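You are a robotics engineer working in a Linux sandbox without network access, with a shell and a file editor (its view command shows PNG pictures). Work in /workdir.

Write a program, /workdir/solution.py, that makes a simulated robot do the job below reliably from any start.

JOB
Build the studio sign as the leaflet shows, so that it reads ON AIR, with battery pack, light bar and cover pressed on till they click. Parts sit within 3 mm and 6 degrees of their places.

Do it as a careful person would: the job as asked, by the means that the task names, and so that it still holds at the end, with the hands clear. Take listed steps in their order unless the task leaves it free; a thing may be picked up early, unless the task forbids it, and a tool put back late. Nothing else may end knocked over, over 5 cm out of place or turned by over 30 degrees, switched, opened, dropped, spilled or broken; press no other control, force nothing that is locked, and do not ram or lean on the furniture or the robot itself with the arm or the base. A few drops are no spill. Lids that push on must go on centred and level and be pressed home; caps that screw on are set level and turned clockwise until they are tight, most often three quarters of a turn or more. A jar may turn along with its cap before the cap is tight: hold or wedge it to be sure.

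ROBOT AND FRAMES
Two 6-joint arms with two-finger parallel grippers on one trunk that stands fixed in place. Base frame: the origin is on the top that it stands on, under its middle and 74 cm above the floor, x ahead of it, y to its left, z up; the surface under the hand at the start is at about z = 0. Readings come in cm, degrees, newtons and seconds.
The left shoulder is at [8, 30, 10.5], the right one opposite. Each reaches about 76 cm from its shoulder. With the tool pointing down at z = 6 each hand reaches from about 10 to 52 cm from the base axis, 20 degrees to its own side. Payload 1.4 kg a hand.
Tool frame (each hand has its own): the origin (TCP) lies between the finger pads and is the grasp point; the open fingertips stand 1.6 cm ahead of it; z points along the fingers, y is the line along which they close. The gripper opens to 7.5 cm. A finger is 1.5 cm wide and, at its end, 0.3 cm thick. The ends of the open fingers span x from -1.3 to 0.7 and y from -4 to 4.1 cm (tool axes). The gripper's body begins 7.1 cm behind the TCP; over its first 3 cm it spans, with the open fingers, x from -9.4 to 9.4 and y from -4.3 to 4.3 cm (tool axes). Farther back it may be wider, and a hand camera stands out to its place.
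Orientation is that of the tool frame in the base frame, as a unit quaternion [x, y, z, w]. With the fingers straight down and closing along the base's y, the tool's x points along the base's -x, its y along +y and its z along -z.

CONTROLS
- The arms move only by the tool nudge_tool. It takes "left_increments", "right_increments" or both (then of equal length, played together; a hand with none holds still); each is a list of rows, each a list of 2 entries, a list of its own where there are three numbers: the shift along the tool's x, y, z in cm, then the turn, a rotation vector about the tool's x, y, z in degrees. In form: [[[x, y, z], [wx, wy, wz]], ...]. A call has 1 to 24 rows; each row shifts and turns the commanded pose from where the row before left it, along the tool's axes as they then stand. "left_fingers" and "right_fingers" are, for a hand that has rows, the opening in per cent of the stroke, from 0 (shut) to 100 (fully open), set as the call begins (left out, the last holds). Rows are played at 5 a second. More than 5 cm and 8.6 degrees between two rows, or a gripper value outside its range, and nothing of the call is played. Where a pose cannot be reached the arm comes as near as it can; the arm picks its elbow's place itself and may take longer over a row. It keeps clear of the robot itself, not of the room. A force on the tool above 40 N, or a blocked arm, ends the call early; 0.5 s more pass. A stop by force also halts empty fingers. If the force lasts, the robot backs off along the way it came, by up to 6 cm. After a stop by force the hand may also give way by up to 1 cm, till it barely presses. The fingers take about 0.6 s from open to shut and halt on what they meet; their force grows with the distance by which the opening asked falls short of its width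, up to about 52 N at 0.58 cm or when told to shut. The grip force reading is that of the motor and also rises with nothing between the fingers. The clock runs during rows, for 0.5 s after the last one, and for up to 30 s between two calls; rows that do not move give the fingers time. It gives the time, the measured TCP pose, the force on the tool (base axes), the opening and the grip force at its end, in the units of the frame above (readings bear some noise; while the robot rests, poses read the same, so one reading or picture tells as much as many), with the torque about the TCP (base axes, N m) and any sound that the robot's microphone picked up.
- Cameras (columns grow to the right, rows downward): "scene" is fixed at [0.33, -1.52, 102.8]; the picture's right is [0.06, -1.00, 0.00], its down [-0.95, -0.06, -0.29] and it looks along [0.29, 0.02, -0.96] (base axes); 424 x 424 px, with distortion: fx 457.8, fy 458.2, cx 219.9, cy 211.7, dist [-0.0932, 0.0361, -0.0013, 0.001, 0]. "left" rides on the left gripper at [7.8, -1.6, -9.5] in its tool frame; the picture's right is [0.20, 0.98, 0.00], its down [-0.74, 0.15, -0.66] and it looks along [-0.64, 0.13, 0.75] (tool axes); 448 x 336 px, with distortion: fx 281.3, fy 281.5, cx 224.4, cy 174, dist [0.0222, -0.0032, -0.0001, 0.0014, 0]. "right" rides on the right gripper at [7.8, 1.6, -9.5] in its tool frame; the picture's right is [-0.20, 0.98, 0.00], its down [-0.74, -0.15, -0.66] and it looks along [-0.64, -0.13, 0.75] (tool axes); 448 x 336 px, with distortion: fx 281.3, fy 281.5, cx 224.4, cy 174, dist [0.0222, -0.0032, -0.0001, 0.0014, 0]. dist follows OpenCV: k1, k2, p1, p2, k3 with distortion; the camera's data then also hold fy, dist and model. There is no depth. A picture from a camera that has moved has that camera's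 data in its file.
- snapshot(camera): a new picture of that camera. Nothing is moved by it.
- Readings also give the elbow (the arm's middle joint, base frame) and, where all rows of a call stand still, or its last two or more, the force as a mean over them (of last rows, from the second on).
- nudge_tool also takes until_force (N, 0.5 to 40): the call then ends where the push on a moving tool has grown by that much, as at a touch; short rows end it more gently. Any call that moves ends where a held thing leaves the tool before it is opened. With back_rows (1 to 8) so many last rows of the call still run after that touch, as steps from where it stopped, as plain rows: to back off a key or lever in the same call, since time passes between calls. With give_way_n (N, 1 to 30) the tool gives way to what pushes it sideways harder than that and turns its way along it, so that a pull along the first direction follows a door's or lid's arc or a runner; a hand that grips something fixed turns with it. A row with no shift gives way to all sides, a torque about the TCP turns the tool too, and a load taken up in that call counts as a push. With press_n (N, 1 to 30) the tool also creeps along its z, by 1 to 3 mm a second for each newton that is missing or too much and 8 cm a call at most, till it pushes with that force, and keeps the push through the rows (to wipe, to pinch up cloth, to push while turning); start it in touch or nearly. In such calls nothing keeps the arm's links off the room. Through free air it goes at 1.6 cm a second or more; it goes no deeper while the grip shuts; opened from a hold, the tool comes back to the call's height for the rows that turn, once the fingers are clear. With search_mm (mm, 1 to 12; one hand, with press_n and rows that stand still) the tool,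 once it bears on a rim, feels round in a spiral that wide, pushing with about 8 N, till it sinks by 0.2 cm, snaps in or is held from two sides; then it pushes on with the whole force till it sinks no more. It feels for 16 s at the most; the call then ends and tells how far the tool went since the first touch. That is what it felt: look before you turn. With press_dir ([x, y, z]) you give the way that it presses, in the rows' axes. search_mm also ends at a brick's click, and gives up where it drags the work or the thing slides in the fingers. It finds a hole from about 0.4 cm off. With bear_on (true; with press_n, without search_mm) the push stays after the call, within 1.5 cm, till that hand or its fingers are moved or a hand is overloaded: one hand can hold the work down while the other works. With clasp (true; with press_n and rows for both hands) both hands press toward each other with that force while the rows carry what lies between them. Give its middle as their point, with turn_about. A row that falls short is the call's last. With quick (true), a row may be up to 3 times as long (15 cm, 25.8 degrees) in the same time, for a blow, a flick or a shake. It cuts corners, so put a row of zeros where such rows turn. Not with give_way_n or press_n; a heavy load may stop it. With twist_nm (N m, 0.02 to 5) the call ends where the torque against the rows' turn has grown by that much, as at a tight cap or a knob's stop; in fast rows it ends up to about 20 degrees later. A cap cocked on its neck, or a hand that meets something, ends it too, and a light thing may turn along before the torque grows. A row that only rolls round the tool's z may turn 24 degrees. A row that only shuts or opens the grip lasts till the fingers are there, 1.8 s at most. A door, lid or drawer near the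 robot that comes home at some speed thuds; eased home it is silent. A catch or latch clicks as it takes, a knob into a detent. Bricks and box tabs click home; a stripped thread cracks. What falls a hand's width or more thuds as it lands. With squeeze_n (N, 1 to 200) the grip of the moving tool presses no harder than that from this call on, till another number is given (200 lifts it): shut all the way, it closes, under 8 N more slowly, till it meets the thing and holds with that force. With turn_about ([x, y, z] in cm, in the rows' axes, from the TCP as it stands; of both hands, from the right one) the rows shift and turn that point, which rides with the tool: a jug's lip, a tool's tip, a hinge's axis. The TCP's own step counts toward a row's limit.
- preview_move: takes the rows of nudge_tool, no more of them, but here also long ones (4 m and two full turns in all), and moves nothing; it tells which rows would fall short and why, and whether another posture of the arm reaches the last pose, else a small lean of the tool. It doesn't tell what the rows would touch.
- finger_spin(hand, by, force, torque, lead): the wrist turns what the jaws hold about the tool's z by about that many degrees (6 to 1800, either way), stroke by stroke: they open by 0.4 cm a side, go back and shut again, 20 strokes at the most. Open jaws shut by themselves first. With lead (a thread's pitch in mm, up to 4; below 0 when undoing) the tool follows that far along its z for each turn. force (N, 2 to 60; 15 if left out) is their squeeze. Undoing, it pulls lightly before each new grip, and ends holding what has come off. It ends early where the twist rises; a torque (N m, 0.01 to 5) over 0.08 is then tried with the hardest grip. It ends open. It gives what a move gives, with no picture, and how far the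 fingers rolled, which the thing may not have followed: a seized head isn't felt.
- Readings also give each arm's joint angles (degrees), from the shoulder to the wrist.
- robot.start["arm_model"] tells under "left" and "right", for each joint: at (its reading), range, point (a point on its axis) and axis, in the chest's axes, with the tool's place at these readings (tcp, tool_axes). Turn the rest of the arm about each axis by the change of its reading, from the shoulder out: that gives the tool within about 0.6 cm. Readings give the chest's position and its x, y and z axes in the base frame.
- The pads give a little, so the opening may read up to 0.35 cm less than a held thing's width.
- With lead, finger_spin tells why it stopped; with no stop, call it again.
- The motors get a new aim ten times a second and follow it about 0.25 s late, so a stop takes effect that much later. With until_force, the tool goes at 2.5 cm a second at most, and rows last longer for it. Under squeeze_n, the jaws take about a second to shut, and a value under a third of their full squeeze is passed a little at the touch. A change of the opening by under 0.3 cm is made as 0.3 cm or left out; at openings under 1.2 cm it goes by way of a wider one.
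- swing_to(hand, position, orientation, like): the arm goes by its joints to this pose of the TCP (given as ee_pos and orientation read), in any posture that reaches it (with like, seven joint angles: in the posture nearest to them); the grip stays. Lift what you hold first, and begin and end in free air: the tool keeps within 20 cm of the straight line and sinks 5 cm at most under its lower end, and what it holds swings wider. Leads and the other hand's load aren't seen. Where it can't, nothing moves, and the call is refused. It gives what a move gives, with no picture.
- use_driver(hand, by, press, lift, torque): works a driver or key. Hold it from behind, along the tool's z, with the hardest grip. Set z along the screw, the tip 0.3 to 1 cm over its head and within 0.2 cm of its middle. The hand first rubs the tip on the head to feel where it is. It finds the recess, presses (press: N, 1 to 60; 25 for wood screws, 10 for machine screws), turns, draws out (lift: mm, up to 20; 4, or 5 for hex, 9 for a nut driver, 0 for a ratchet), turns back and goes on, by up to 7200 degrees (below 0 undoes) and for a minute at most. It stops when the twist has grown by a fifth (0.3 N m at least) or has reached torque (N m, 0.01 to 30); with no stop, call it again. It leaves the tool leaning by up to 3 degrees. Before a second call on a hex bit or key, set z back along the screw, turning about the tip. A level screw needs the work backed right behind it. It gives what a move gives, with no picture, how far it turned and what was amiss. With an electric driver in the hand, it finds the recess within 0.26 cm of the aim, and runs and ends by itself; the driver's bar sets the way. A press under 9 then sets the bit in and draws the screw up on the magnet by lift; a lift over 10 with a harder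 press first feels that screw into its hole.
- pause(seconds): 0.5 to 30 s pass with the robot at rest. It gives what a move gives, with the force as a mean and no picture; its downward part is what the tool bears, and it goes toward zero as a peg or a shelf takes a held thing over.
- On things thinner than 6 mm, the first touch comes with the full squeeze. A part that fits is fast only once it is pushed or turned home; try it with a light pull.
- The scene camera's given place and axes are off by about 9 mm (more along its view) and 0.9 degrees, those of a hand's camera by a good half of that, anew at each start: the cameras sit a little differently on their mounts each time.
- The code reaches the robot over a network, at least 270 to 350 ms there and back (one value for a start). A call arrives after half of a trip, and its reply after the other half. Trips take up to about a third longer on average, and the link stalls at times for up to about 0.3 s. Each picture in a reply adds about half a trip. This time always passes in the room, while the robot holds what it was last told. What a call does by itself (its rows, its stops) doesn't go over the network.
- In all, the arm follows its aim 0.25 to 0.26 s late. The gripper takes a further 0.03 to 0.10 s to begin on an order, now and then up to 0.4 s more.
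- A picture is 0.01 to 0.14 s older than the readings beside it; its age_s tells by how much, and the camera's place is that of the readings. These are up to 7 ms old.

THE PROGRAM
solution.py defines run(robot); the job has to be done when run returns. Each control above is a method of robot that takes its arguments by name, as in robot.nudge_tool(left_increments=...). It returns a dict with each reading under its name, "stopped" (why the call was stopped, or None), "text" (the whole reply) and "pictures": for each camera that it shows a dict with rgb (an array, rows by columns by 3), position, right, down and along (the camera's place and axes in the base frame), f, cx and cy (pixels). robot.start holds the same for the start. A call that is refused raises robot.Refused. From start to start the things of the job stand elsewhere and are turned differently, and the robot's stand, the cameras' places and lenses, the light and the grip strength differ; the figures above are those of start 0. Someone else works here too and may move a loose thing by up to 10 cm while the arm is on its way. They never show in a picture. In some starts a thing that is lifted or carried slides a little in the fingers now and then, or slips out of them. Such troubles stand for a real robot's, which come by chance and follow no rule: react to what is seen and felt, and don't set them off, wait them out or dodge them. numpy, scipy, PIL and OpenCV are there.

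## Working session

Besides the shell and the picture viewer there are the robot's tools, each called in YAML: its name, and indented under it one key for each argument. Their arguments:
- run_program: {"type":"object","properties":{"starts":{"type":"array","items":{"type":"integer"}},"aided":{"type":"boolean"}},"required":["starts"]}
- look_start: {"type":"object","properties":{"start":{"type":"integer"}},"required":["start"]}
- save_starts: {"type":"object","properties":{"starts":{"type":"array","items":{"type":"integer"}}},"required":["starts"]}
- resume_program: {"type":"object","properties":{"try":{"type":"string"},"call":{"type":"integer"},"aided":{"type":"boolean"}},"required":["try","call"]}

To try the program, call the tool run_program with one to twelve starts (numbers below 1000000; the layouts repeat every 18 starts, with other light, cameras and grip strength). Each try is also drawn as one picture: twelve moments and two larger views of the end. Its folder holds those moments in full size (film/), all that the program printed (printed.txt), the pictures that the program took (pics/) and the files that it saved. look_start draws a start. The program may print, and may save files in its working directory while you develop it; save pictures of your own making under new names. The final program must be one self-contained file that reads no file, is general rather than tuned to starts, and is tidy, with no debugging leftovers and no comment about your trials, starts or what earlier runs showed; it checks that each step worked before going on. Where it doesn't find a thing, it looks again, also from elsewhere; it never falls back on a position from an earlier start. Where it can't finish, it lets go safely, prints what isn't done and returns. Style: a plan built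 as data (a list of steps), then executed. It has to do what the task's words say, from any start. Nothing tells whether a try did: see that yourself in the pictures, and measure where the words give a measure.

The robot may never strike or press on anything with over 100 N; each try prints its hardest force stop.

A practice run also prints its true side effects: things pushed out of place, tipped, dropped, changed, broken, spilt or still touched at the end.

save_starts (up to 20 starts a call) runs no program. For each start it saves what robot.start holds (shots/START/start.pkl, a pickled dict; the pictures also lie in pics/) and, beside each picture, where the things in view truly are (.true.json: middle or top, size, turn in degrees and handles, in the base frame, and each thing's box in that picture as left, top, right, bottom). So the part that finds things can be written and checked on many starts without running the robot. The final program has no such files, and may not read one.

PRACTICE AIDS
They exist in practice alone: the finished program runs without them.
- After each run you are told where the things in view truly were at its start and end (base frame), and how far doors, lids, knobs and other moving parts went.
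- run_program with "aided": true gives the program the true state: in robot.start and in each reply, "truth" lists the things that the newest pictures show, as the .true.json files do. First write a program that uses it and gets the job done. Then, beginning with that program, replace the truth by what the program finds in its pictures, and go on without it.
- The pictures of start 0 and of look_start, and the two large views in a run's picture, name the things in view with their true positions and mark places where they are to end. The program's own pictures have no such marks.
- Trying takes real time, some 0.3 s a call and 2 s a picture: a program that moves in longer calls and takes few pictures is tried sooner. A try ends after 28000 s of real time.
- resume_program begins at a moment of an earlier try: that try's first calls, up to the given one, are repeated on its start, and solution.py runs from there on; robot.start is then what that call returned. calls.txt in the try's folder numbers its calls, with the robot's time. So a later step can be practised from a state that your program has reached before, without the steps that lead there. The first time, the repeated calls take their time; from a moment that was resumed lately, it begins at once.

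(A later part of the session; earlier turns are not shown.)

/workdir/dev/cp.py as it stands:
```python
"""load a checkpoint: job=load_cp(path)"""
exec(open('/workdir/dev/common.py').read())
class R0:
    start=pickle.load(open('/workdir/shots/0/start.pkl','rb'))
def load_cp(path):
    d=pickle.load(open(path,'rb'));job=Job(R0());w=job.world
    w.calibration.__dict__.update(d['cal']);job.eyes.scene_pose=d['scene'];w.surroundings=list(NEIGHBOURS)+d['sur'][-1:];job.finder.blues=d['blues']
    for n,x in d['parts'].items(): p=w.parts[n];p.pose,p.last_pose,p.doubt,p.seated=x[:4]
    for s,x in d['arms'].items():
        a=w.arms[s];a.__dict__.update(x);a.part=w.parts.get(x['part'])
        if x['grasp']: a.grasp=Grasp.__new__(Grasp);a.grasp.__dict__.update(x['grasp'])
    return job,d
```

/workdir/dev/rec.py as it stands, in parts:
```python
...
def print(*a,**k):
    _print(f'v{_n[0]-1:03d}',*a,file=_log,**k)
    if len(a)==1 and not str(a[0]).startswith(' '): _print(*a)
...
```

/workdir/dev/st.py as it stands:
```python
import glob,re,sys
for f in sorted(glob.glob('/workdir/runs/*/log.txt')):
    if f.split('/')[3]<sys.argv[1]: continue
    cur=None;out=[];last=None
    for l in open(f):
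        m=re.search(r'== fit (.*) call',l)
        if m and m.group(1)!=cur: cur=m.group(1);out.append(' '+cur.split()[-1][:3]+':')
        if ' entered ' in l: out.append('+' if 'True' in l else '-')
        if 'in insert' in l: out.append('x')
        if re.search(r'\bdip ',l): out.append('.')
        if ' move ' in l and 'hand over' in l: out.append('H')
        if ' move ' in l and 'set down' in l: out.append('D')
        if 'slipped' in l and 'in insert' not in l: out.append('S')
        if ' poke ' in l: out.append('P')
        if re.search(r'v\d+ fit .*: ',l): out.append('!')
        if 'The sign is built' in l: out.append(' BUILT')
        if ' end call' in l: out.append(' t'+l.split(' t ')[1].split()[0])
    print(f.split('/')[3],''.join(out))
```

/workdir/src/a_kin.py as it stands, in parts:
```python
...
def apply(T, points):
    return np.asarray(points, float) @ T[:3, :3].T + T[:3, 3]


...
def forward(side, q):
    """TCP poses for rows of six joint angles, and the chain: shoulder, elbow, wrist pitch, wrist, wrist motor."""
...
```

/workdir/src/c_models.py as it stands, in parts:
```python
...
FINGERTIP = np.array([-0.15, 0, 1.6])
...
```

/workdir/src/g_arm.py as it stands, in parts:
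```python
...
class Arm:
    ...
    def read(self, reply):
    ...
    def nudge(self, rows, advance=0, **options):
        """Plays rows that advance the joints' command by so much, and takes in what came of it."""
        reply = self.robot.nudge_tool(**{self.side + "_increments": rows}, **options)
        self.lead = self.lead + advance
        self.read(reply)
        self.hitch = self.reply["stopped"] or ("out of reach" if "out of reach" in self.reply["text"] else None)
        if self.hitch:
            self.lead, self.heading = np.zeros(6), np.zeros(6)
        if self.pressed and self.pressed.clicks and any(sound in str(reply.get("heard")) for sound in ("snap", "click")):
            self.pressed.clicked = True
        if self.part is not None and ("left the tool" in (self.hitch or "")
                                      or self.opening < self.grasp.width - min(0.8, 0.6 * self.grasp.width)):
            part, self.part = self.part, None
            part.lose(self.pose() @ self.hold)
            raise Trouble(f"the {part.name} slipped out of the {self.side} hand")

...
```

```bash
cd /workdir && tail -n 60 runs/051_start344/moves.txt | cut -c1-260 | head -40; cat dev/rec.py
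```

```text
[318, 'left', 6, 0, [68.094, 16.233, 86.92, 64.531, 104.871, 57.644], [70.943, 9.247, 97.974, 70.995, 116.979, 49.439], [71.046, 9.079, 97.774, 70.864, 116.854, 49.954], [1.0, -1.0, 1.0, 1.0, 1.0, 1.0], [1.0, -1.0, 1.0, 1.0, 1.0, -1.0], [0.479, -1.103, 0.972, 
[321, 'left', 5, 0, [71.046, 8.939, 97.917, 70.896, 116.949, 49.91], [75.668, 11.494, 91.895, 69.045, 125.564, 54.452], [75.463, 10.925, 92.048, 68.35, 125.324, 53.864], [1.0, -1.0, 1.0, 1.0, 1.0, -1.0], [1.0, 1.0, -1.0, -1.0, 1.0, 1.0], [0.535, -0.941, 0.908,
[324, 'left', 9, 0, [75.463, 10.925, 92.048, 68.35, 125.42, 53.854], [75.193, 13.954, 90.535, 50.797, 118.487, 84.26], [75.436, 13.954, 90.547, 51.049, 119.094, 84.269], [1.0, 1.0, -1.0, -1.0, 1.0, 1.0], [-1.0, 1.0, -1.0, -1.0, -1.0, 1.0], [0.535, 1.134, -1.05
[327, 'left', 5, 0, [75.421, 13.954, 90.547, 51.049, 119.094, 84.385], [69.688, 8.967, 99.259, 47.417, 105.414, 84.06], [69.912, 9.296, 99.352, 47.364, 105.333, 84.241], [-1.0, 1.0, -1.0, -1.0, -1.0, 1.0], [-1.0, -1.0, 1.0, -1.0, -1.0, -1.0], [-0.521, 1.236, -
[330, 'left', 4, 0, [69.879, 9.17, 99.407, 47.364, 105.265, 84.21], [67.137, 1.249, 107.873, 45.997, 104.43, 81.648], [66.848, 1.155, 107.576, 46.354, 103.95, 81.45], [-1.0, -1.0, 1.0, -1.0, -1.0, -1.0], [-1.0, -1.0, 1.0, -1.0, -1.0, -1.0], [-0.502, -1.04, 0.9
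[335, 'right', 16, 0, [-80.477, -17.511, 96.949, 78.035, 89.173, 0.063], [24.28, -17.786, 115.265, 56.026, 103.501, 17.34], [24.347, -17.901, 115.461, 56.278, 103.753, 17.549], [-1.0, 1.0, 1.0, 1.0, -1.0, 1.0], [1.0, -1.0, 1.0, -1.0, 1.0, 1.0], [-0.019, 0.436,
[337, 'right', 11, 0, [24.347, -17.901, 115.491, 55.998, 103.753, 17.549], [20.384, -9.696, 123.299, 39.445, 102.175, 14.279], [20.582, -9.755, 123.501, 39.26, 101.857, 14.055], [1.0, -1.0, 1.0, -1.0, 1.0, 1.0], [-1.0, 1.0, 1.0, -1.0, -1.0, -1.0], [0.535, -0.7
[338, 'right', 3, 0, [20.582, -9.755, 123.501, 39.26, 101.857, 14.055], [19.962, -8.426, 124.231, 37.136, 101.941, 13.854], [20.071, -8.503, 124.136, 37.278, 102.26, 14.055], [-1.0, 1.0, 1.0, -1.0, -1.0, -1.0], [-1.0, 1.0, 1.0, -1.0, 1.0, -1.0], [-0.535, 0.898
[340, 'right', 6, 0, [19.965, -8.187, 124.136, 37.259, 102.265, 13.966], [19.965, -9.176, 118.077, 44.307, 102.265, 13.966], [19.848, -8.503, 118.166, 44.654, 102.265, 13.944], [-1.0, 1.0, 1.0, -1.0, 1.0, -1.0], [-1.0, -1.0, -1.0, 1.0, 1.0, -1.0], [-0.429, 0.5
[342, 'left', 31, 0, [66.787, 1.06, 107.587, 46.354, 103.932, 81.367], [-80.0, -18.0, 96.0, 78.0, 90.0, 0.0], [-81.195, -18.683, 97.077, 77.513, 89.045, -0.539], [-1.0, -1.0, 1.0, -1.0, -1.0, -1.0], [-1.0, -1.0, -1.0, 1.0, 1.0, -1.0], [-0.475, -0.96, 1.039, -0
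[343, 'right', 20, 0, [19.848, -8.503, 118.166, 44.654, 102.265, 13.944], [43.239, 2.84, 83.474, 72.492, 67.683, -44.658], [43.219, 2.307, 83.575, 72.333, 68.633, -44.345], [-1.0, -1.0, -1.0, 1.0, 1.0, -1.0], [1.0, 1.0, -1.0, 1.0, -1.0, -1.0], [-0.535, -0.918,
[344, 'left', 18, 0, [-81.195, -18.683, 97.077, 77.513, 89.045, -0.539], [34.429, -48.159, 124.877, 55.931, 72.004, 36.302], [33.74, -48.674, 124.84, 56.535, 71.629, 35.961], [-1.0, -1.0, -1.0, 1.0, 1.0, -1.0], [1.0, -1.0, 1.0, -1.0, -1.0, 1.0], [-0.535, -0.7,
[347, 'right', 4, 0, [43.219, 2.371, 83.449, 72.333, 68.454, -44.518], [39.224, -1.848, 90.019, 67.833, 60.971, -46.628], [39.584, -1.395, 89.438, 68.477, 61.121, -46.547], [1.0, 1.0, -1.0, 1.0, -1.0, -1.0], [-1.0, -1.0, 1.0, -1.0, -1.0, -1.0], [0.535, 0.96, -
[350, 'right', 2, 1, [39.457, -1.395, 89.438, 68.383, 60.941, -46.715], [39.222, -2.464, 91.686, 66.492, 61.14, -46.511], [39.143, -2.559, 92.17, 66.255, 60.941, -46.468], [-1.0, -1.0, 1.0, -1.0, -1.0, -1.0], [-1.0, -1.0, 1.0, -1.0, 1.0, 1.0], [-0.408, -0.986,
[351, 'right', 1, 0, [39.143, -2.559, 92.17, 66.255, 60.941, -46.468], [39.221, -2.472, 91.689, 66.502, 61.153, -46.525], [39.143, -2.559, 92.159, 66.255, 60.941, -46.758], [-1.0, -1.0, 1.0, -1.0, 1.0, 1.0], [1.0, 1.0, -1.0, 1.0, 1.0, -1.0], [-0.456, -0.891, 0
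[352, 'right', 3, 0, [39.143, -2.559, 92.159, 66.255, 60.941, -46.758], [39.221, -2.798, 93.406, 65.111, 61.154, -46.525], [39.143, -2.782, 93.544, 65.264, 60.941, -46.758], [1.0, 1.0, -1.0, 1.0, 1.0, -1.0], [1.0, -1.0, 1.0, -1.0, 1.0, 1.0], [0.613, 1.065, -1.
[353, 'right', 1, 0, [39.143, -2.782, 93.544, 65.264, 60.941, -46.758], [39.22, -2.801, 93.407, 65.115, 61.16, -46.531], [39.211, -2.488, 93.922, 65.133, 60.962, -46.953], [1.0, -1.0, 1.0, -1.0, 1.0, 1.0], [1.0, 1.0, 1.0, -1.0, 1.0, -1.0], [0.613, -0.993, 0.91
[354, 'right', 3, 0, [39.211, -2.488, 93.922, 65.133, 60.962, -46.953], [37.78, -2.487, 93.97, 64.843, 59.064, -49.298], [37.849, -2.017, 94.73, 64.951, 58.264, -48.677], [1.0, 1.0, 1.0, -1.0, 1.0, -1.0], [-1.0, 1.0, 1.0, -1.0, -1.0, -1.0], [0.521, 1.19, 1.033
[355, 'right', 4, 1, [37.849, -2.017, 94.73, 64.951, 58.264, -48.677], [39.75, -2.889, 96.123, 63.246, 62.264, -46.443], [39.32, -2.873, 96.177, 62.975, 60.968, -46.745], [-1.0, 1.0, 1.0, -1.0, -1.0, -1.0], [1.0, -1.0, 1.0, -1.0, 1.0, 1.0], [-0.633, 1.142, 0.8
[356, 'right', 1, 0, [39.32, -2.873, 96.177, 62.975, 60.968, -46.745], [39.749, -2.896, 96.125, 63.254, 62.275, -46.454], [39.387, -3.128, 96.441, 62.793, 61.671, -46.458], [1.0, -1.0, 1.0, -1.0, 1.0, 1.0], [1.0, -1.0, 1.0, 1.0, 1.0, 1.0], [0.965, -1.004, 0.99
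[357, 'right', 3, 0, [39.387, -3.128, 96.441, 62.793, 61.671, -46.458], [41.037, -1.461, 94.949, 64.035, 64.186, -45.816], [40.639, -2.028, 95.436, 63.338, 63.344, -45.941], [1.0, -1.0, 1.0, 1.0, 1.0, 1.0], [1.0, 1.0, -1.0, 1.0, 1.0, 1.0], [0.587, -0.743, 0.97
[358, 'right', 1, 0, [40.639, -2.028, 95.436, 63.338, 63.344, -45.941], [41.037, -1.466, 94.95, 64.041, 64.194, -45.824], [40.669, -1.429, 94.907, 63.82, 63.587, -45.941], [1.0, 1.0, -1.0, 1.0, 1.0, 1.0], [1.0, 1.0, -1.0, 1.0, 1.0, 1.0], [0.624, 1.553, -1.296,
[359, 'right', 2, 0, [40.669, -1.429, 94.907, 63.82, 63.587, -45.941], [40.868, -1.43, 94.984, 63.369, 64.777, -44.345], [40.673, -1.338, 94.941, 63.282, 64.308, -44.63], [1.0, 1.0, -1.0, 1.0, 1.0, 1.0], [1.0, 1.0, 1.0, -1.0, 1.0, 1.0], [0.593, 1.219, -0.506, 
[360, 'right', 4, 0, [40.673, -1.338, 94.941, 63.282, 64.308, -44.63], [41.244, -1.478, 94.886, 64.798, 63.619, -47.421], [40.951, -1.338, 94.941, 64.022, 63.831, -46.447], [1.0, 1.0, 1.0, -1.0, 1.0, 1.0], [1.0, -1.0, -1.0, 1.0, -1.0, -1.0], [0.421, 1.221, 1.6
[361, 'right', 2, 0, [40.951, -1.338, 94.941, 64.022, 63.831, -46.447], [41.088, -1.275, 94.828, 63.768, 64.742, -44.934], [40.951, -1.281, 94.941, 63.648, 64.367, -45.357], [1.0, -1.0, -1.0, 1.0, -1.0, -1.0], [1.0, 1.0, -1.0, -1.0, 1.0, 1.0], [0.518, -0.768, 
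[362, 'right', 4, 0, [40.951, -1.281, 94.941, 63.648, 64.367, -45.357], [41.574, -1.232, 94.658, 65.256, 63.726, -47.991], [41.31, -1.037, 94.854, 64.17, 64.367, -46.447], [1.0, 1.0, -1.0, -1.0, 1.0, 1.0], [1.0, 1.0, -1.0, 1.0, -1.0, -1.0], [0.362, 1.454, -0.4
[363, 'right', 3, 0, [41.31, -1.037, 94.854, 64.17, 64.367, -46.447], [41.516, -0.691, 94.361, 63.943, 65.574, -44.371], [41.402, -0.406, 94.551, 63.988, 65.182, -45.068], [1.0, 1.0, -1.0, 1.0, -1.0, -1.0], [1.0, 1.0, -1.0, -1.0, 1.0, 1.0], [0.489, 1.344, -0.4
[364, 'right', 5, 1, [41.402, -0.406, 94.551, 63.988, 65.182, -45.068], [42.789, 0.279, 98.011, 60.743, 66.772, -44.914], [42.432, -0.124, 98.21, 60.369, 65.753, -44.762], [1.0, 1.0, -1.0, -1.0, 1.0, 1.0], [1.0, 1.0, 1.0, -1.0, 1.0, 1.0], [0.339, 1.361, -0.349
[365, 'right', 7, 1, [42.432, -0.124, 98.21, 60.369, 65.753, -44.762], [42.788, -0.006, 103.981, 55.062, 66.784, -44.927], [42.607, -0.124, 103.866, 54.967, 65.774, -45.032], [1.0, 1.0, 1.0, -1.0, 1.0, 1.0], [1.0, 1.0, 1.0, -1.0, 1.0, -1.0], [0.892, 1.416, 0.8
[366, 'right', 4, 1, [42.607, -0.124, 103.866, 54.967, 65.774, -45.032], [42.786, 0.076, 107.3, 51.666, 66.801, -44.944], [42.712, 0.017, 107.125, 51.541, 65.882, -44.667], [1.0, 1.0, 1.0, -1.0, 1.0, -1.0], [1.0, 1.0, 1.0, -1.0, 1.0, 1.0], [0.715, 1.141, 1.165
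[367, 'right', 5, 1, [42.712, 0.017, 107.125, 51.541, 65.882, -44.667], [42.785, 0.438, 111.038, 47.569, 66.81, -44.953], [42.764, 0.38, 110.094, 48.313, 65.882, -44.763], [1.0, 1.0, 1.0, -1.0, 1.0, 1.0], [1.0, 1.0, 1.0, -1.0, 1.0, -1.0], [0.609, 1.085, 1.226,
[372, 'right', 17, 0, [42.764, 0.741, 110.127, 48.278, 65.977, -44.759], [36.3, -3.708, 98.33, 67.199, 63.771, -51.397], [36.05, -4.175, 98.582, 66.451, 63.173, -51.773], [0.0, 0.0, 0.0, 0.0, 0.0, 0.0], [-1.0, -1.0, -1.0, 1.0, -1.0, -1.0], [0.0, 0.0, 0.0, 0.03
[373, 'right', 14, 0, [36.05, -4.175, 98.582, 66.451, 63.173, -51.773], [56.469, 3.287, 83.582, 79.941, 100.533, 38.052], [56.335, 3.384, 83.035, 80.44, 100.466, 37.943], [-1.0, -1.0, -1.0, 1.0, -1.0, -1.0], [1.0, 1.0, -1.0, 1.0, 1.0, 1.0], [-0.535, -0.949, -1
[377, 'right', 13, 0, [56.335, 3.384, 83.038, 80.425, 100.466, 38.019], [-7.596, -2.94, 114.804, 53.096, 86.289, -9.632], [-7.511, -2.793, 115.383, 52.574, 85.735, -9.663], [1.0, 1.0, -1.0, 1.0, 1.0, 1.0], [-1.0, -1.0, 1.0, -1.0, -1.0, -1.0], [0.535, 1.009, -1
[379, 'right', 1, 0, [-7.574, -2.786, 115.319, 52.477, 85.61, -9.818], [-7.581, -1.751, 114.217, 53.325, 87.075, -9.365], [-7.574, -2.111, 114.239, 53.129, 87.396, -9.27], [-1.0, -1.0, 1.0, -1.0, -1.0, -1.0], [-1.0, 1.0, -1.0, 1.0, 1.0, 1.0], [-0.472, -0.961, 
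[381, 'right', 8, 0, [-7.64, -1.861, 114.039, 53.198, 87.396, -9.27], [-7.149, 4.572, 120.035, 41.258, 87.358, -8.939], [-7.255, 4.551, 119.935, 41.619, 87.396, -8.758], [-1.0, 1.0, -1.0, 1.0, 1.0, 1.0], [1.0, 1.0, 1.0, -1.0, 1.0, 1.0], [-0.47, 0.714, -0.85, 0
[382, 'right', 4, 0, [-7.255, 4.551, 119.935, 41.619, 87.396, -8.758], [-7.041, 5.91, 120.894, 39.033, 87.287, -8.829], [-7.162, 5.889, 120.754, 39.289, 86.949, -8.851], [1.0, 1.0, 1.0, -1.0, 1.0, 1.0], [1.0, 1.0, 1.0, -1.0, -1.0, -1.0], [0.535, 1.013, 1.05, -
[384, 'right', 6, 0, [-7.14, 5.897, 120.821, 39.165, 86.936, -9.05], [-7.14, 3.695, 116.026, 46.162, 86.936, -9.05], [-6.898, 4.431, 116.277, 46.233, 86.936, -9.083], [1.0, 1.0, 1.0, -1.0, -1.0, -1.0], [1.0, -1.0, -1.0, 1.0, -1.0, -1.0], [0.513, 1.014, 0.984, 
[388, 'right', 14, 0, [49.41, 10.344, 85.761, 72.807, 80.653, -41.27], [62.4, 4.427, 94.547, 77.449, 93.246, 45.171], [62.361, 4.87, 94.438, 77.754, 93.028, 44.553], [0.0, 0.0, 0.0, 0.0, 0.0, 0.0], [1.0, -1.0, 1.0, 1.0, 1.0, 1.0], [0.0, 0.0, 0.0, 0.0, 0.0, 0.0
[392, 'right', 22, 0, [62.361, 4.87, 94.53, 77.643, 93.028, 44.582], [-80.0, -18.0, 96.0, 78.0, 90.0, 0.0], [-81.415, -18.0, 97.067, 78.042, 89.127, -0.849], [1.0, -1.0, 1.0, 1.0, 1.0, 1.0], [-1.0, -1.0, 1.0, 1.0, -1.0, -1.0], [0.535, -1.023, 0.958, 0.92, 0.9,

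# ---- development only
import pickle,time,sys,traceback
np.set_printoptions(precision=2,suppress=True,linewidth=200)
_n=[0];TRUTH={};ROBOT=[None]
NAMES={'battery pack':'battery pack','light bar':'light bar',**{'letter '+c:c.lower()+'-shaped letter' for c in 'ONRIA'},'red panel':'red panel','cover':'sign cover'}
_View_init=View.__init__
def _init(self,picture,camera):
    _View_init(self,picture,camera);self.picture=picture
View.__init__=_init
def keep(view,tag,**more):
    p=dict(view.picture);d=dict(picture=p,T=view.T,free=np.packbits(view.free),tag=tag,fit=getattr(view,'fit',0),**more)
    pickle.dump(d,open(f'v{_n[0]:03d}.pkl','wb'));_n[0]+=1
_log=open('log.txt','w',buffering=1);_print=print
def print(*a,**k):
    _print(f'v{_n[0]-1:03d}',*a,file=_log,**k)
    if len(a)==1 and not str(a[0]).startswith(' '): _print(*a)
class Counted:
    def __init__(s,robot,n=0):
        s.robot=robot;s.n=n;s.start=robot.start;s.Refused=robot.Refused;s.last=robot.start;s.note(robot.start)
    def note(s,r):
        for t in r.get('truth',[]): TRUTH[t['name']]=dict(t,n=s.n)
    def __getattr__(s,k):
        f=getattr(s.robot,k)
        def g(**a):
            r=f(**a);s.n+=1;s.last=r;s.note(r)
            odd=[l for l in r.get('text','').split('\n') if l.strip() and not l.startswith(('t:','left_','right_','chest ','left joints allow','right joints allow','truth','stops so far','stopped in'))]
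            if (odd or r.get('stopped')) and k!='snapshot': print('    !',s.n,(r.get('stopped') or '')[:110],[o[:150] for o in odd])
            return r
        return g
def off_truth(part,T):
    t=TRUTH.get(NAMES[part.name])
    if not t or 'blue work board' not in TRUTH: return ''
    b=np.array(TRUTH['blue work board']['centre'])*(1,1,0)
    return 'truth'+'?'*(t['n']<ROBOT[0].n)+str(np.array(t['centre'])-b-apply(T,part.middle))+f" y{t['yaw']:.0f} t{t['tilt']}"
def clock(job): return f"call {ROBOT[0].n} t {ROBOT[0].last.get('t')} cpu {time.process_time():.0f}"
def _state(w): return dict(call=ROBOT[0].n,parts={p.name:p.pose for p in w.standing()},held={a.part.name:a.pose()@a.hold for a in w.arms.values() if a.part},base=w.calibration.base(),truth=dict(TRUTH),sur=w.surroundings)
_look=Eyes.look;_scene=Eyes.scene
def _rec_look(self,arm):
    v=_look(self,arm);keep(v,'look',side=arm.side,**_state(self.world));return v
def _rec_scene(self):
    v=_scene(self);keep(v,'scene',**_state(self.world));return v
Eyes.look=_rec_look;Eyes.scene=_rec_scene
def checkpoint(job,tag):
    w=job.world
    d=dict(n=ROBOT[0].n,tag=tag,cal=w.calibration.__dict__,scene=job.eyes.scene_pose,sur=w.surroundings,blues=job.finder.blues,truth=TRUTH,parts={p.name:(p.pose,p.last_pose,p.doubt,p.seated,p.credit,p.clicked) for p in w.parts.values()},
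      arms={s:dict(mount=a.mount,rest=a.rest,q=a.q,lead=a.lead,heading=a.heading,hold=a.hold,opening=a.opening,part=a.part and a.part.name,grasp=a.grasp and a.grasp.__dict__) for s,a in w.arms.items()})
    pickle.dump(d,open(f'cp_{ROBOT[0].n:04d}.pkl','wb'))
def restore(job,d):
    w=job.world;w.calibration.__dict__.update(d['cal']);job.eyes.scene_pose=d['scene'];w.surroundings=d['sur'];job.finder.blues=d['blues'];TRUTH.update(d['truth'])
    for n,x in d['parts'].items(): p=w.parts[n];p.pose,p.last_pose,p.doubt,p.seated,p.credit,p.clicked=(*x,x[3] and p.clicks)[:6]
    for s,x in d['arms'].items():
        a=w.arms[s];a.__dict__.update(x);a.part=w.parts.get(x['part'])
        if x['grasp']: a.grasp=Grasp.__new__(Grasp);a.grasp.__dict__.update(x['grasp'])
_fit=Job.fit;_job_init=Job.__init__;_run=run;_seat=Fitter.seat;JOB=[None];RESUME=[None]
def _rec_fit(self,part): checkpoint(self,part.name);return _fit(self,part)
def _rec_seat(self,arm,seat): print('  seat at call',ROBOT[0].n);checkpoint(JOB[0],arm.part.name);return _seat(self,arm,seat)
def _rec_init(self,robot):
    _job_init(self,robot);JOB[0]=self
    if RESUME[0]: restore(self,RESUME[0])
Job.fit=_rec_fit;Job.__init__=_rec_init;Fitter.seat=_rec_seat
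def run(robot):
    ROBOT[0]=robot=Counted(robot)
    if CPS and robot.start.get('t',0)>5:
        d=RESUME[0]=min(CPS,key=lambda d:sum(np.abs(np.delete(robot.start[s+'_joint angles'],2)-d['arms'][s]['q']).sum() for s in SIDE));robot.n=d['n']
        del PLAN[:PLAN.index(('fit',d['tag']))]
    try: _run(robot)
    except Exception: print(traceback.format_exc())
    print('end',clock(None))
_follow=Arm.follow;_moves=open('moves.txt','w',buffering=1)
def _rec_follow(self,postures,*a,**k):
    q0,h0,l0=self.q,self.heading,self.lead;r=_follow(self,postures,*a,**k);R=self.reply;s=self.side
    _moves.write(repr([self.robot.n if hasattr(self.robot,'n') else 0,s,len(postures),int(k.get('touching',0))]+[np.round(x,3).tolist() for x in (q0,postures[-1],self.q,h0,self.heading,l0,self.lead,R[s+'_force'],R[s+'_wrist_torque'])])+'\n');return r
Arm.follow=_rec_follow
def describe(g): return f"| {g.part.name.split()[-1]} up{g.T[2,:3].round(2)} m{g.merit:.1f} e{g.edges:.2f} c{g.colour:.2f} s{g.shown:.2f}"
```

```bash
cd /workdir && export OMP_NUM_THREADS=1 OPENBLAS_NUM_THREADS=1 && cat > /tmp/a.py <<'E'
exec(open('/workdir/dev/cp.py').read())
job,d=load_cp('/workdir/runs/051_start344/cp_0405.pkl');w=job.world
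np.set_printoptions(precision=2,suppress=True,linewidth=200)
for l in open('/workdir/runs/051_start344/moves.txt'):
    m=eval(l)
    if 393<=m[0]<=405:
        s=m[1];A=w.calibration.forward(s,np.array(m[5]))[0];B=w.calibration.forward(s,np.array(m[6]))[0]
        print(m[0],s,m[2],'goal tip',apply(A,FINGERTIP),'got',apply(B,FINGERTIP),'y',B[:3,1],'z',B[:3,2],'F',m[-2])
E
python3 /tmp/a.py
```

```text
393 left 14 goal tip [-18.03   4.48   7.72] got [-18.03   5.3    6.94] y [0.99 0.05 0.09] z [ 0.1  -0.49 -0.87] F [0.6, 2.1, 0.9]
395 left 3 goal tip [-18.58   4.3    7.74] got [-18.48   3.95   8.2 ] y [0.99 0.05 0.13] z [ 0.14 -0.52 -0.84] F [1.3, -0.2, -2.9]
397 left 1 goal tip [-18.54   4.13   7.72] got [-18.49   4.08   7.76] y [0.99 0.05 0.13] z [ 0.14 -0.51 -0.85] F [1.6, 0.6, 2.8]
399 left 11 goal tip [-17.62   0.36   1.5 ] got [-17.61   0.4    1.52] y [0.99 0.05 0.15] z [ 0.16 -0.51 -0.85] F [1.4, -0.5, 4.0]
400 left 4 goal tip [-17.43  -0.1    0.61] got [-17.59   0.27   1.21] y [0.99 0.05 0.16] z [ 0.16 -0.51 -0.84] F [-1.1, 6.2, 9.2]
401 left 1 goal tip [-17.43  -0.1    0.61] got [-17.62   0.25   1.14] y [0.99 0.03 0.16] z [ 0.16 -0.51 -0.84] F [-2.7, 13.1, 16.2]
402 left 1 goal tip [-17.43  -0.1    0.61] got [-17.58   0.2    1.02] y [0.99 0.03 0.16] z [ 0.15 -0.5  -0.85] F [-3.3, 14.7, 20.3]
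405 left 14 goal tip [-18.68   4.04   7.46] got [-18.35   2.87   6.21] y [0.99 0.05 0.16] z [ 0.17 -0.53 -0.83] F [-0.1, -1.1, -3.3]
```

```bash
cd /workdir && grep -l "slipped out" runs/0{2,3,4,5}*/log.txt | while read f; do echo "$f $(grep -h 'slipped out' $f | sed 's/.*: the //; s/ slipped out of the / /' | tr '\n' ';')"; done | awk '{print}' | cut -c1-150; echo; for r in 038 039 040 041 042 043 044 045 046 047 048 049 050 051; do echo -n "$r:$(ls -d runs/${r}_* 2>/dev/null | wc -l) "; done; echo; grep -l "== fit cover" runs/*/log.txt | wc -l
```

```text
runs/029_start3/log.txt letter R left hand;
runs/031_start108/log.txt light bar left hand;
runs/040_start219/log.txt letter R left hand;
runs/042_start317/log.txt letter N left hand;
runs/042_start318/log.txt battery pack right hand;letter N left hand;cover right hand;
runs/048_start562/log.txt light bar right hand;
runs/048_start583/log.txt battery pack right hand;light bar right hand;letter A left hand;
runs/049_start320/log.txt battery pack right hand;cover right hand;
runs/050_start337/log.txt light bar left hand;
runs/051_start344/log.txt cover right hand;
runs/051_start349/log.txt battery pack right hand;

038:1 039:1 040:12 041:12 042:12 043:0 044:0 045:0 046:0 047:0 048:8 049:12 050:12 051:12 
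82
```

```bash
cd /workdir && for r in 042_start318 049_start320; do echo == $r; awk '/cover slipped/{f=1} f' runs/$r/log.txt | grep -E "found|pick|fit cover:|Not done|built|closed|inspect" | head -12 | cut -c1-170; done; python3 dev/st.py 049 | cut -c1-200; cat src/f_space.py | sed -n 1,110p
```

```text
== 042_start318
v128 fit cover: the cover slipped out of the right hand
v132    inspect right 0.99 [  1.05 -29.57   1.05] | cover up[-0.   -0.01  1.  ] m52.7 e0.92 c0.94 s0.93 | cover up[-0.    0.02  1.  ] m44.2 e0.78 c0.95 s0.93 f0.78
v132   found cover credit 1.00 truth[ 0.13  0.07 -0.04] y0 t0
v132  pick right seat 3.5 5.4 [-0.5   0.   -0.87] 1184.9
v133   closed 5.4 5.35 [ 0.02  0.01  0.11 -0.69 -0.16 -0.18]
v137 The sign is built.
== 049_start320
v110 fit cover: the cover slipped out of the right hand
v114    inspect right 0.87 [  1.43 -29.18   1.05] | cover up[-0.01  0.    1.  ] m56.1 e0.96 c0.90 s0.98 | cover up[0. 0. 1.] m20.7 e0.24 c0.87 s0.99 f0.80
v114   found cover credit 1.00 truth[ 0.09 -0.08 -0.06] y3 t0
v114  pick right seat 3.3 5.4 [-0.26  0.   -0.97] 1006.0
v115   closed 5.4 5.33 [-0.05  0.12 -0.   -0.18 -0.26 -0.15]
v119 The sign is built.
049_start320  pac:S!.+ bar:H+P O:H......+ N:H.+ R:D.+ I:H.+ A:...+ pan:+ cov:S!+ BUILT t1078.2
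049_start321  pac:..+ bar:H+ O:.+ N:H..+ R:D...+ I:.+ A:H.+ pan:+ cov:+ BUILT t904.9
049_start322  pac:..+ bar:H+P O:D.....+ N:D.+ R:D.+ I:..+ A:.+.+ pan:+ cov:+ BUILT t946.1
049_start323  pac:.+ bar:H!D+++!D+ O:.+ N:D.+ R:.+ I:..+ A:.+ pan:-+ cov:+ BUILT t1046.7
049_start324  pac:........+P bar:H+P O:.....+ N:..+ R:D.+ I:H.+ A:H.+ pan:+ cov:+ BUILT t1018.9
049_start325  pac:.+ bar:+ O:.+ N:H...+ R:H!H!H....+ I:.+ A:..+ pan:+ cov:+ BUILT t910.2
049_start326  pac:!!!!!!!!!!!! t300.5
049_start327  pac:.....+ bar:H+P O:.+ N:....+ R:!!!!!!!!!!!! t751.5
049_start328  pac:.+ bar:H+ O:H..+ N:...+ R:D.+ I:.....+ A:D.+!!!!.+ pan:+ cov:+ BUILT t1038.2
049_start329  pac:..+ bar:+P O:.+ N:....+ R:D.+ I:.+.+ A:..+ pan:+ cov:+ BUILT t939.2
049_start330  pac:.+ bar:H+P!P!P!P!P!P!P!P!P!P!P!P! t903.8
049_start331  pac:!!..+ bar:H+P!P!P!P!P!P!P!P!P!P!P!P! t709.7
050_start326  pac:..+ bar:H++P O:D.+ N:..+ R:D..+ I:H..+ A:.+ pan:+ cov:+ BUILT t969.9
050_start327  pac:.+ bar:H-+P O:..+ N:...+ R:H...+ I:H.+ A:.+ pan:+ cov:+ BUILT t966.4
050_start330  pac:.+ bar:H+ O:.+ N:..+ R:D.+ I:.+ A:D...+ pan:---!+ cov:+ BUILT t888.4
050_start331  pac:.+ bar:H+ O:...+ N:.+ R:D.+ I:.+ A:H...+ pan:+ cov:+ BUILT t836.4
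050_start332  pac:.....+ bar:Hx-+ O:.+ N:..+ R:....+ I:D.+ A:D...+ pan:+ cov:+ BUILT t902.0
050_start333  pac:.+ bar:H+P O:.+ N:.+ R:H.+ I:.+ A:H.+ pan:+ cov:+ BUILT t799.8
050_start334  pac:..+ bar:H+P O:..+ N:..+ R:D..+ I:.+ A:H.+ pan:+ cov:+ BUILT t1087.3
050_start335  pac:..+ bar:H+ O:D.+ N:..+ R:..+ I:D.+ A:........+ pan:+ cov:+ BUILT t981.2
050_start336  pac:D.+ bar:H+ O:..+ N:H.+ R:D.+ I:...+ A:..+ pan:+ cov:+ BUILT t893.2
050_start337  pac:..+ bar:HDS!HDDDDD!DDD!HH+ O:.+ N:D..+ R:D...+ I:..+ A:..+ pan:+ cov:+ BUILT t1436.4
050_start338  pac:........-........-........-!D...+ bar:H+ O:H....+ N:H.+ R:D.....+ I:H...+ A:H!HD..+ pan:+ cov:--+ BUILT t1623.3
050_start339  pac:........+ bar:H+ O:.+ N:H..+ R:D.+ I:..+ A:H!H..+ pan:+ cov:+ BUILT t1015.6
051_start340  pac:..+ bar:!H+P O:D..+ N:D........-.+ R:D.+ I:.......+ A:...+ pan:+ cov:+ BUILT t1072.3
051_start341  pac:.....+ bar:H+ O:.+ N:D.+ R:...+ I:.+ A:...+ pan:+ cov:--+ BUILT t1126.3
051_start342  pac:.+ bar:H+ O:.+ N:.+ R:D..+ I:H..+ A:H..+ pan:+ cov:+ BUILT t861.3
051_start343  pac:.+ bar:+ O:..+ N:HH.+ R:H.+ I:.+ A:..+ pan:+ cov:+ BUILT t884.2
051_start344  pac:..+ bar:H+P O:D..+ N:.+ R:D..+ I:H..+ A:.+ pan:+ cov:S!!!!!!!!!!!! t919.7
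051_start345  pac:....+ bar:H+ O:.+ N:.+ R:H...+ I:H.+ A:..+ pan:+ cov:+ BUILT t854.1
051_start346  pac:.+ bar:H++ O:HH...+ N:..+ R:D.+ I:.+ A:.+ pan:+ cov:+ BUILT t897.8
051_start347  pac:..+ bar:+ O:.+ N:.+ R:D.+ I:..+ A:.+ pan:+ cov:+ BUILT t884.6
051_start348  pac:....+ bar:H+! O:...+ N:.+ R:D.+ I:.+ A:..+ pan:+ cov:+ BUILT t1089.1
051_start349  pac:S!H.+ bar:H++P O:!H.+ N:.+ R:D.+ I:.+ A:H.+ pan:+ cov:+ BUILT t1220.4
051_start350  pac:.+ bar:H+ O:.+ N:.+ R:D.+ I:D..+ A:D.+ pan:+ cov:+ BUILT t844.1
051_start351  pac:.+ bar:H+ O:.+ N:..+ R:H.+ I:..+ A:H.+ pan:+ cov:+ BUILT t787.0


# ---------------------------------------------------------------- free space

def finger_balls():
    """Balls (x, y from the pad outward, z, radius) that fill one finger."""
    balls = []
    for z in (1.45, 1.0, 0.5, -0.1, -0.8, -1.6, -2.5, -3.6, -4.9):
        inner = np.interp(z, (-6.05, 1.62), (0.36, 0))
        r = (np.interp(z, (-6.2, -4.29, -1.09, 1.67), (2.75, 2.1, 0.75, 0.26)) - inner) / 2
        near, far = 0.58 - r, np.interp(z, (-4.9, -3.6, -2.5, 1.5), (-9.5, -6.1, -4.6, -0.8)) + r
        balls += [(x, inner + r, z, r) for x in np.linspace(far, near, math.ceil((near - far) / (0.35 + r)) + 1)]
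    return np.array(balls)


FINGER_BALLS = finger_balls()
BODY_BALLS = np.array([(x, y, -7.9, 1.8) for x in (-7.7, -5.3, -2.9, -0.6) for y in (-2.7, 0, 2.7)]
                      + [(-4.4, 0, z, 3.9) for z in (-11, -14, -17)] + [(x, 0, -12, 1.7) for x in (0.5, 3, 5.5)])


def gripper_balls(mount, opening):
    outward = FINGER_BALLS + (0, opening / 2, 0, 0)
    camera = np.append(mount[:3, 3] - mount[:3, 2], 2.6)
    return np.vstack([outward, outward * (1, -1, 1, 1), BODY_BALLS, camera])


def gripper_boxes(T, mount, opening):
    return [box((-9.9, -5, -9.6), (1.4, 5, -5.8), T), box((-8.2, -3.8, -19), (-0.6, 3.8, -9), T),
            box((-1, -1.7, -13.7), (7.2, 1.7, -10.3), T), box((-2.4, -2.4, -3.6), (2.4, 2.4, 1.2), T @ mount)] + [
        box((far, -wide, z - 2.6), (0.6, wide, z), T) for z, far, wide in
        ((1.7, -3.2, opening / 2 + 0.75), (-0.9, -5.6, opening / 2 + 1.8), (-3.5, -9.4, opening / 2 + 2.7))]


def link_boxes(chain):
    across = np.cross(Z, chain[2] - chain[0] + 1e-6)
    return [box((-r, -r, -r), (r, r, np.linalg.norm(b - a) + r), pose(tool_axes(b - a, across), a))
            for a, b, r in zip([chain[0] * (1, 1, 0), *chain], chain, (5, 4.5, 5, 4, 3.5))]


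def link_balls(chain):
    """Balls along the upper arm, the forearm and the wrist, for chains as forward gives them."""
    shoulder, elbow, pitch, wrist, motor = np.moveaxis(chain, -2, 0)
    centres = [shoulder + s * (elbow - shoulder) for s in (0.25, 0.5, 0.75)]
    centres += [elbow + s * (pitch - elbow) for s in (0, 0.2, 0.4, 0.6, 0.8)] + [pitch, wrist, motor]
    return np.stack(centres, -2), np.array([5, 5, 5, 6, 6, 5.5, 5, 5, 5, 4.5, 4.2])


def shell_balls(shape):
    """Small balls all over a shape's bounding box."""
    r = min(0.45, (shape.high - shape.low).min() / 2)
    axes = [np.linspace(a + r, b - r, math.ceil((b - a - 2 * r) / 1.1) + 1) for a, b in zip(shape.low, shape.high)]
    centres = lattice(*axes)
    return np.column_stack([centres, np.full(len(centres), r)])


def box(low, high, T=None):
    """An obstacle: its centre's pose and its half sizes."""
    low, high = np.array(low, float), np.array(high, float)
    return (np.eye(4) if T is None else T) @ shift((low + high) / 2), (high - low) / 2


def grown(boxes, by):
    return [(T, half + by) for T, half in boxes]


def clearance(centres, radii, boxes, enough=4.0, table=0.0):
    """For each set of balls (n, k, 3), the least gap to the table and the boxes, up to enough."""
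    n, k = centres.shape[:2]
    flat = centres.reshape(-1, 3).astype(np.float32)
    radii = np.tile(radii, n).astype(np.float32)
    bottom = flat[:, 2] - radii
    gaps = np.minimum(bottom - table, enough)
    slack = radii + enough
    for T, half in boxes:
        extent = np.abs(T[:3, :3]) @ half
        near = np.flatnonzero(bottom < T[2, 3] + extent[2] + enough)
        for axis in (1, 0):
            near = near[np.abs(flat[near, axis] - T[axis, 3]) < extent[axis] + slack[near]]
        if len(near):
            beyond = np.abs((flat[near] - T[:3, 3]) @ T[:3, :3]) - half
            distance = np.linalg.norm(np.maximum(beyond, 0), axis=1) + np.minimum(beyond.max(1), 0)
            gaps[near] = np.minimum(gaps[near], distance - radii[near])
    return gaps.reshape(n, k).min(1)


def ball_gap(a, b):
    """The least gap between two sets of balls (rows of x, y, z, radius)."""
    return (cdist(a[:, :3], b[:, :3]) - a[:, 3:] - b[:, 3]).min()


def carried(T, balls):
    return np.column_stack([apply(T, balls[:, :3]), balls[:, 3]])


def screened(boxes, points, eye):
    """Which of the points the boxes hide from the eye."""
    hidden = np.zeros(len(points), bool)
    for T, half in boxes:
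        start = (points - T[:3, 3]) @ T[:3, :3]
        ray = (eye - points) @ T[:3, :3] + 1e-9
        a, b = (-half - start) / ray, (half - start) / ray
        hidden |= np.maximum(np.minimum(a, b).max(1), 0) < np.minimum(np.maximum(a, b).min(1), 1)
    return hidden


JOINT_LEVER = np.array([0.7, 0.7, 0.6, 0.45, 0.35, 0.25])


def joint_line(a, b, step=1.0):
    """Postures from a to b, so close that nothing on the arm moves much more than step between them."""
```

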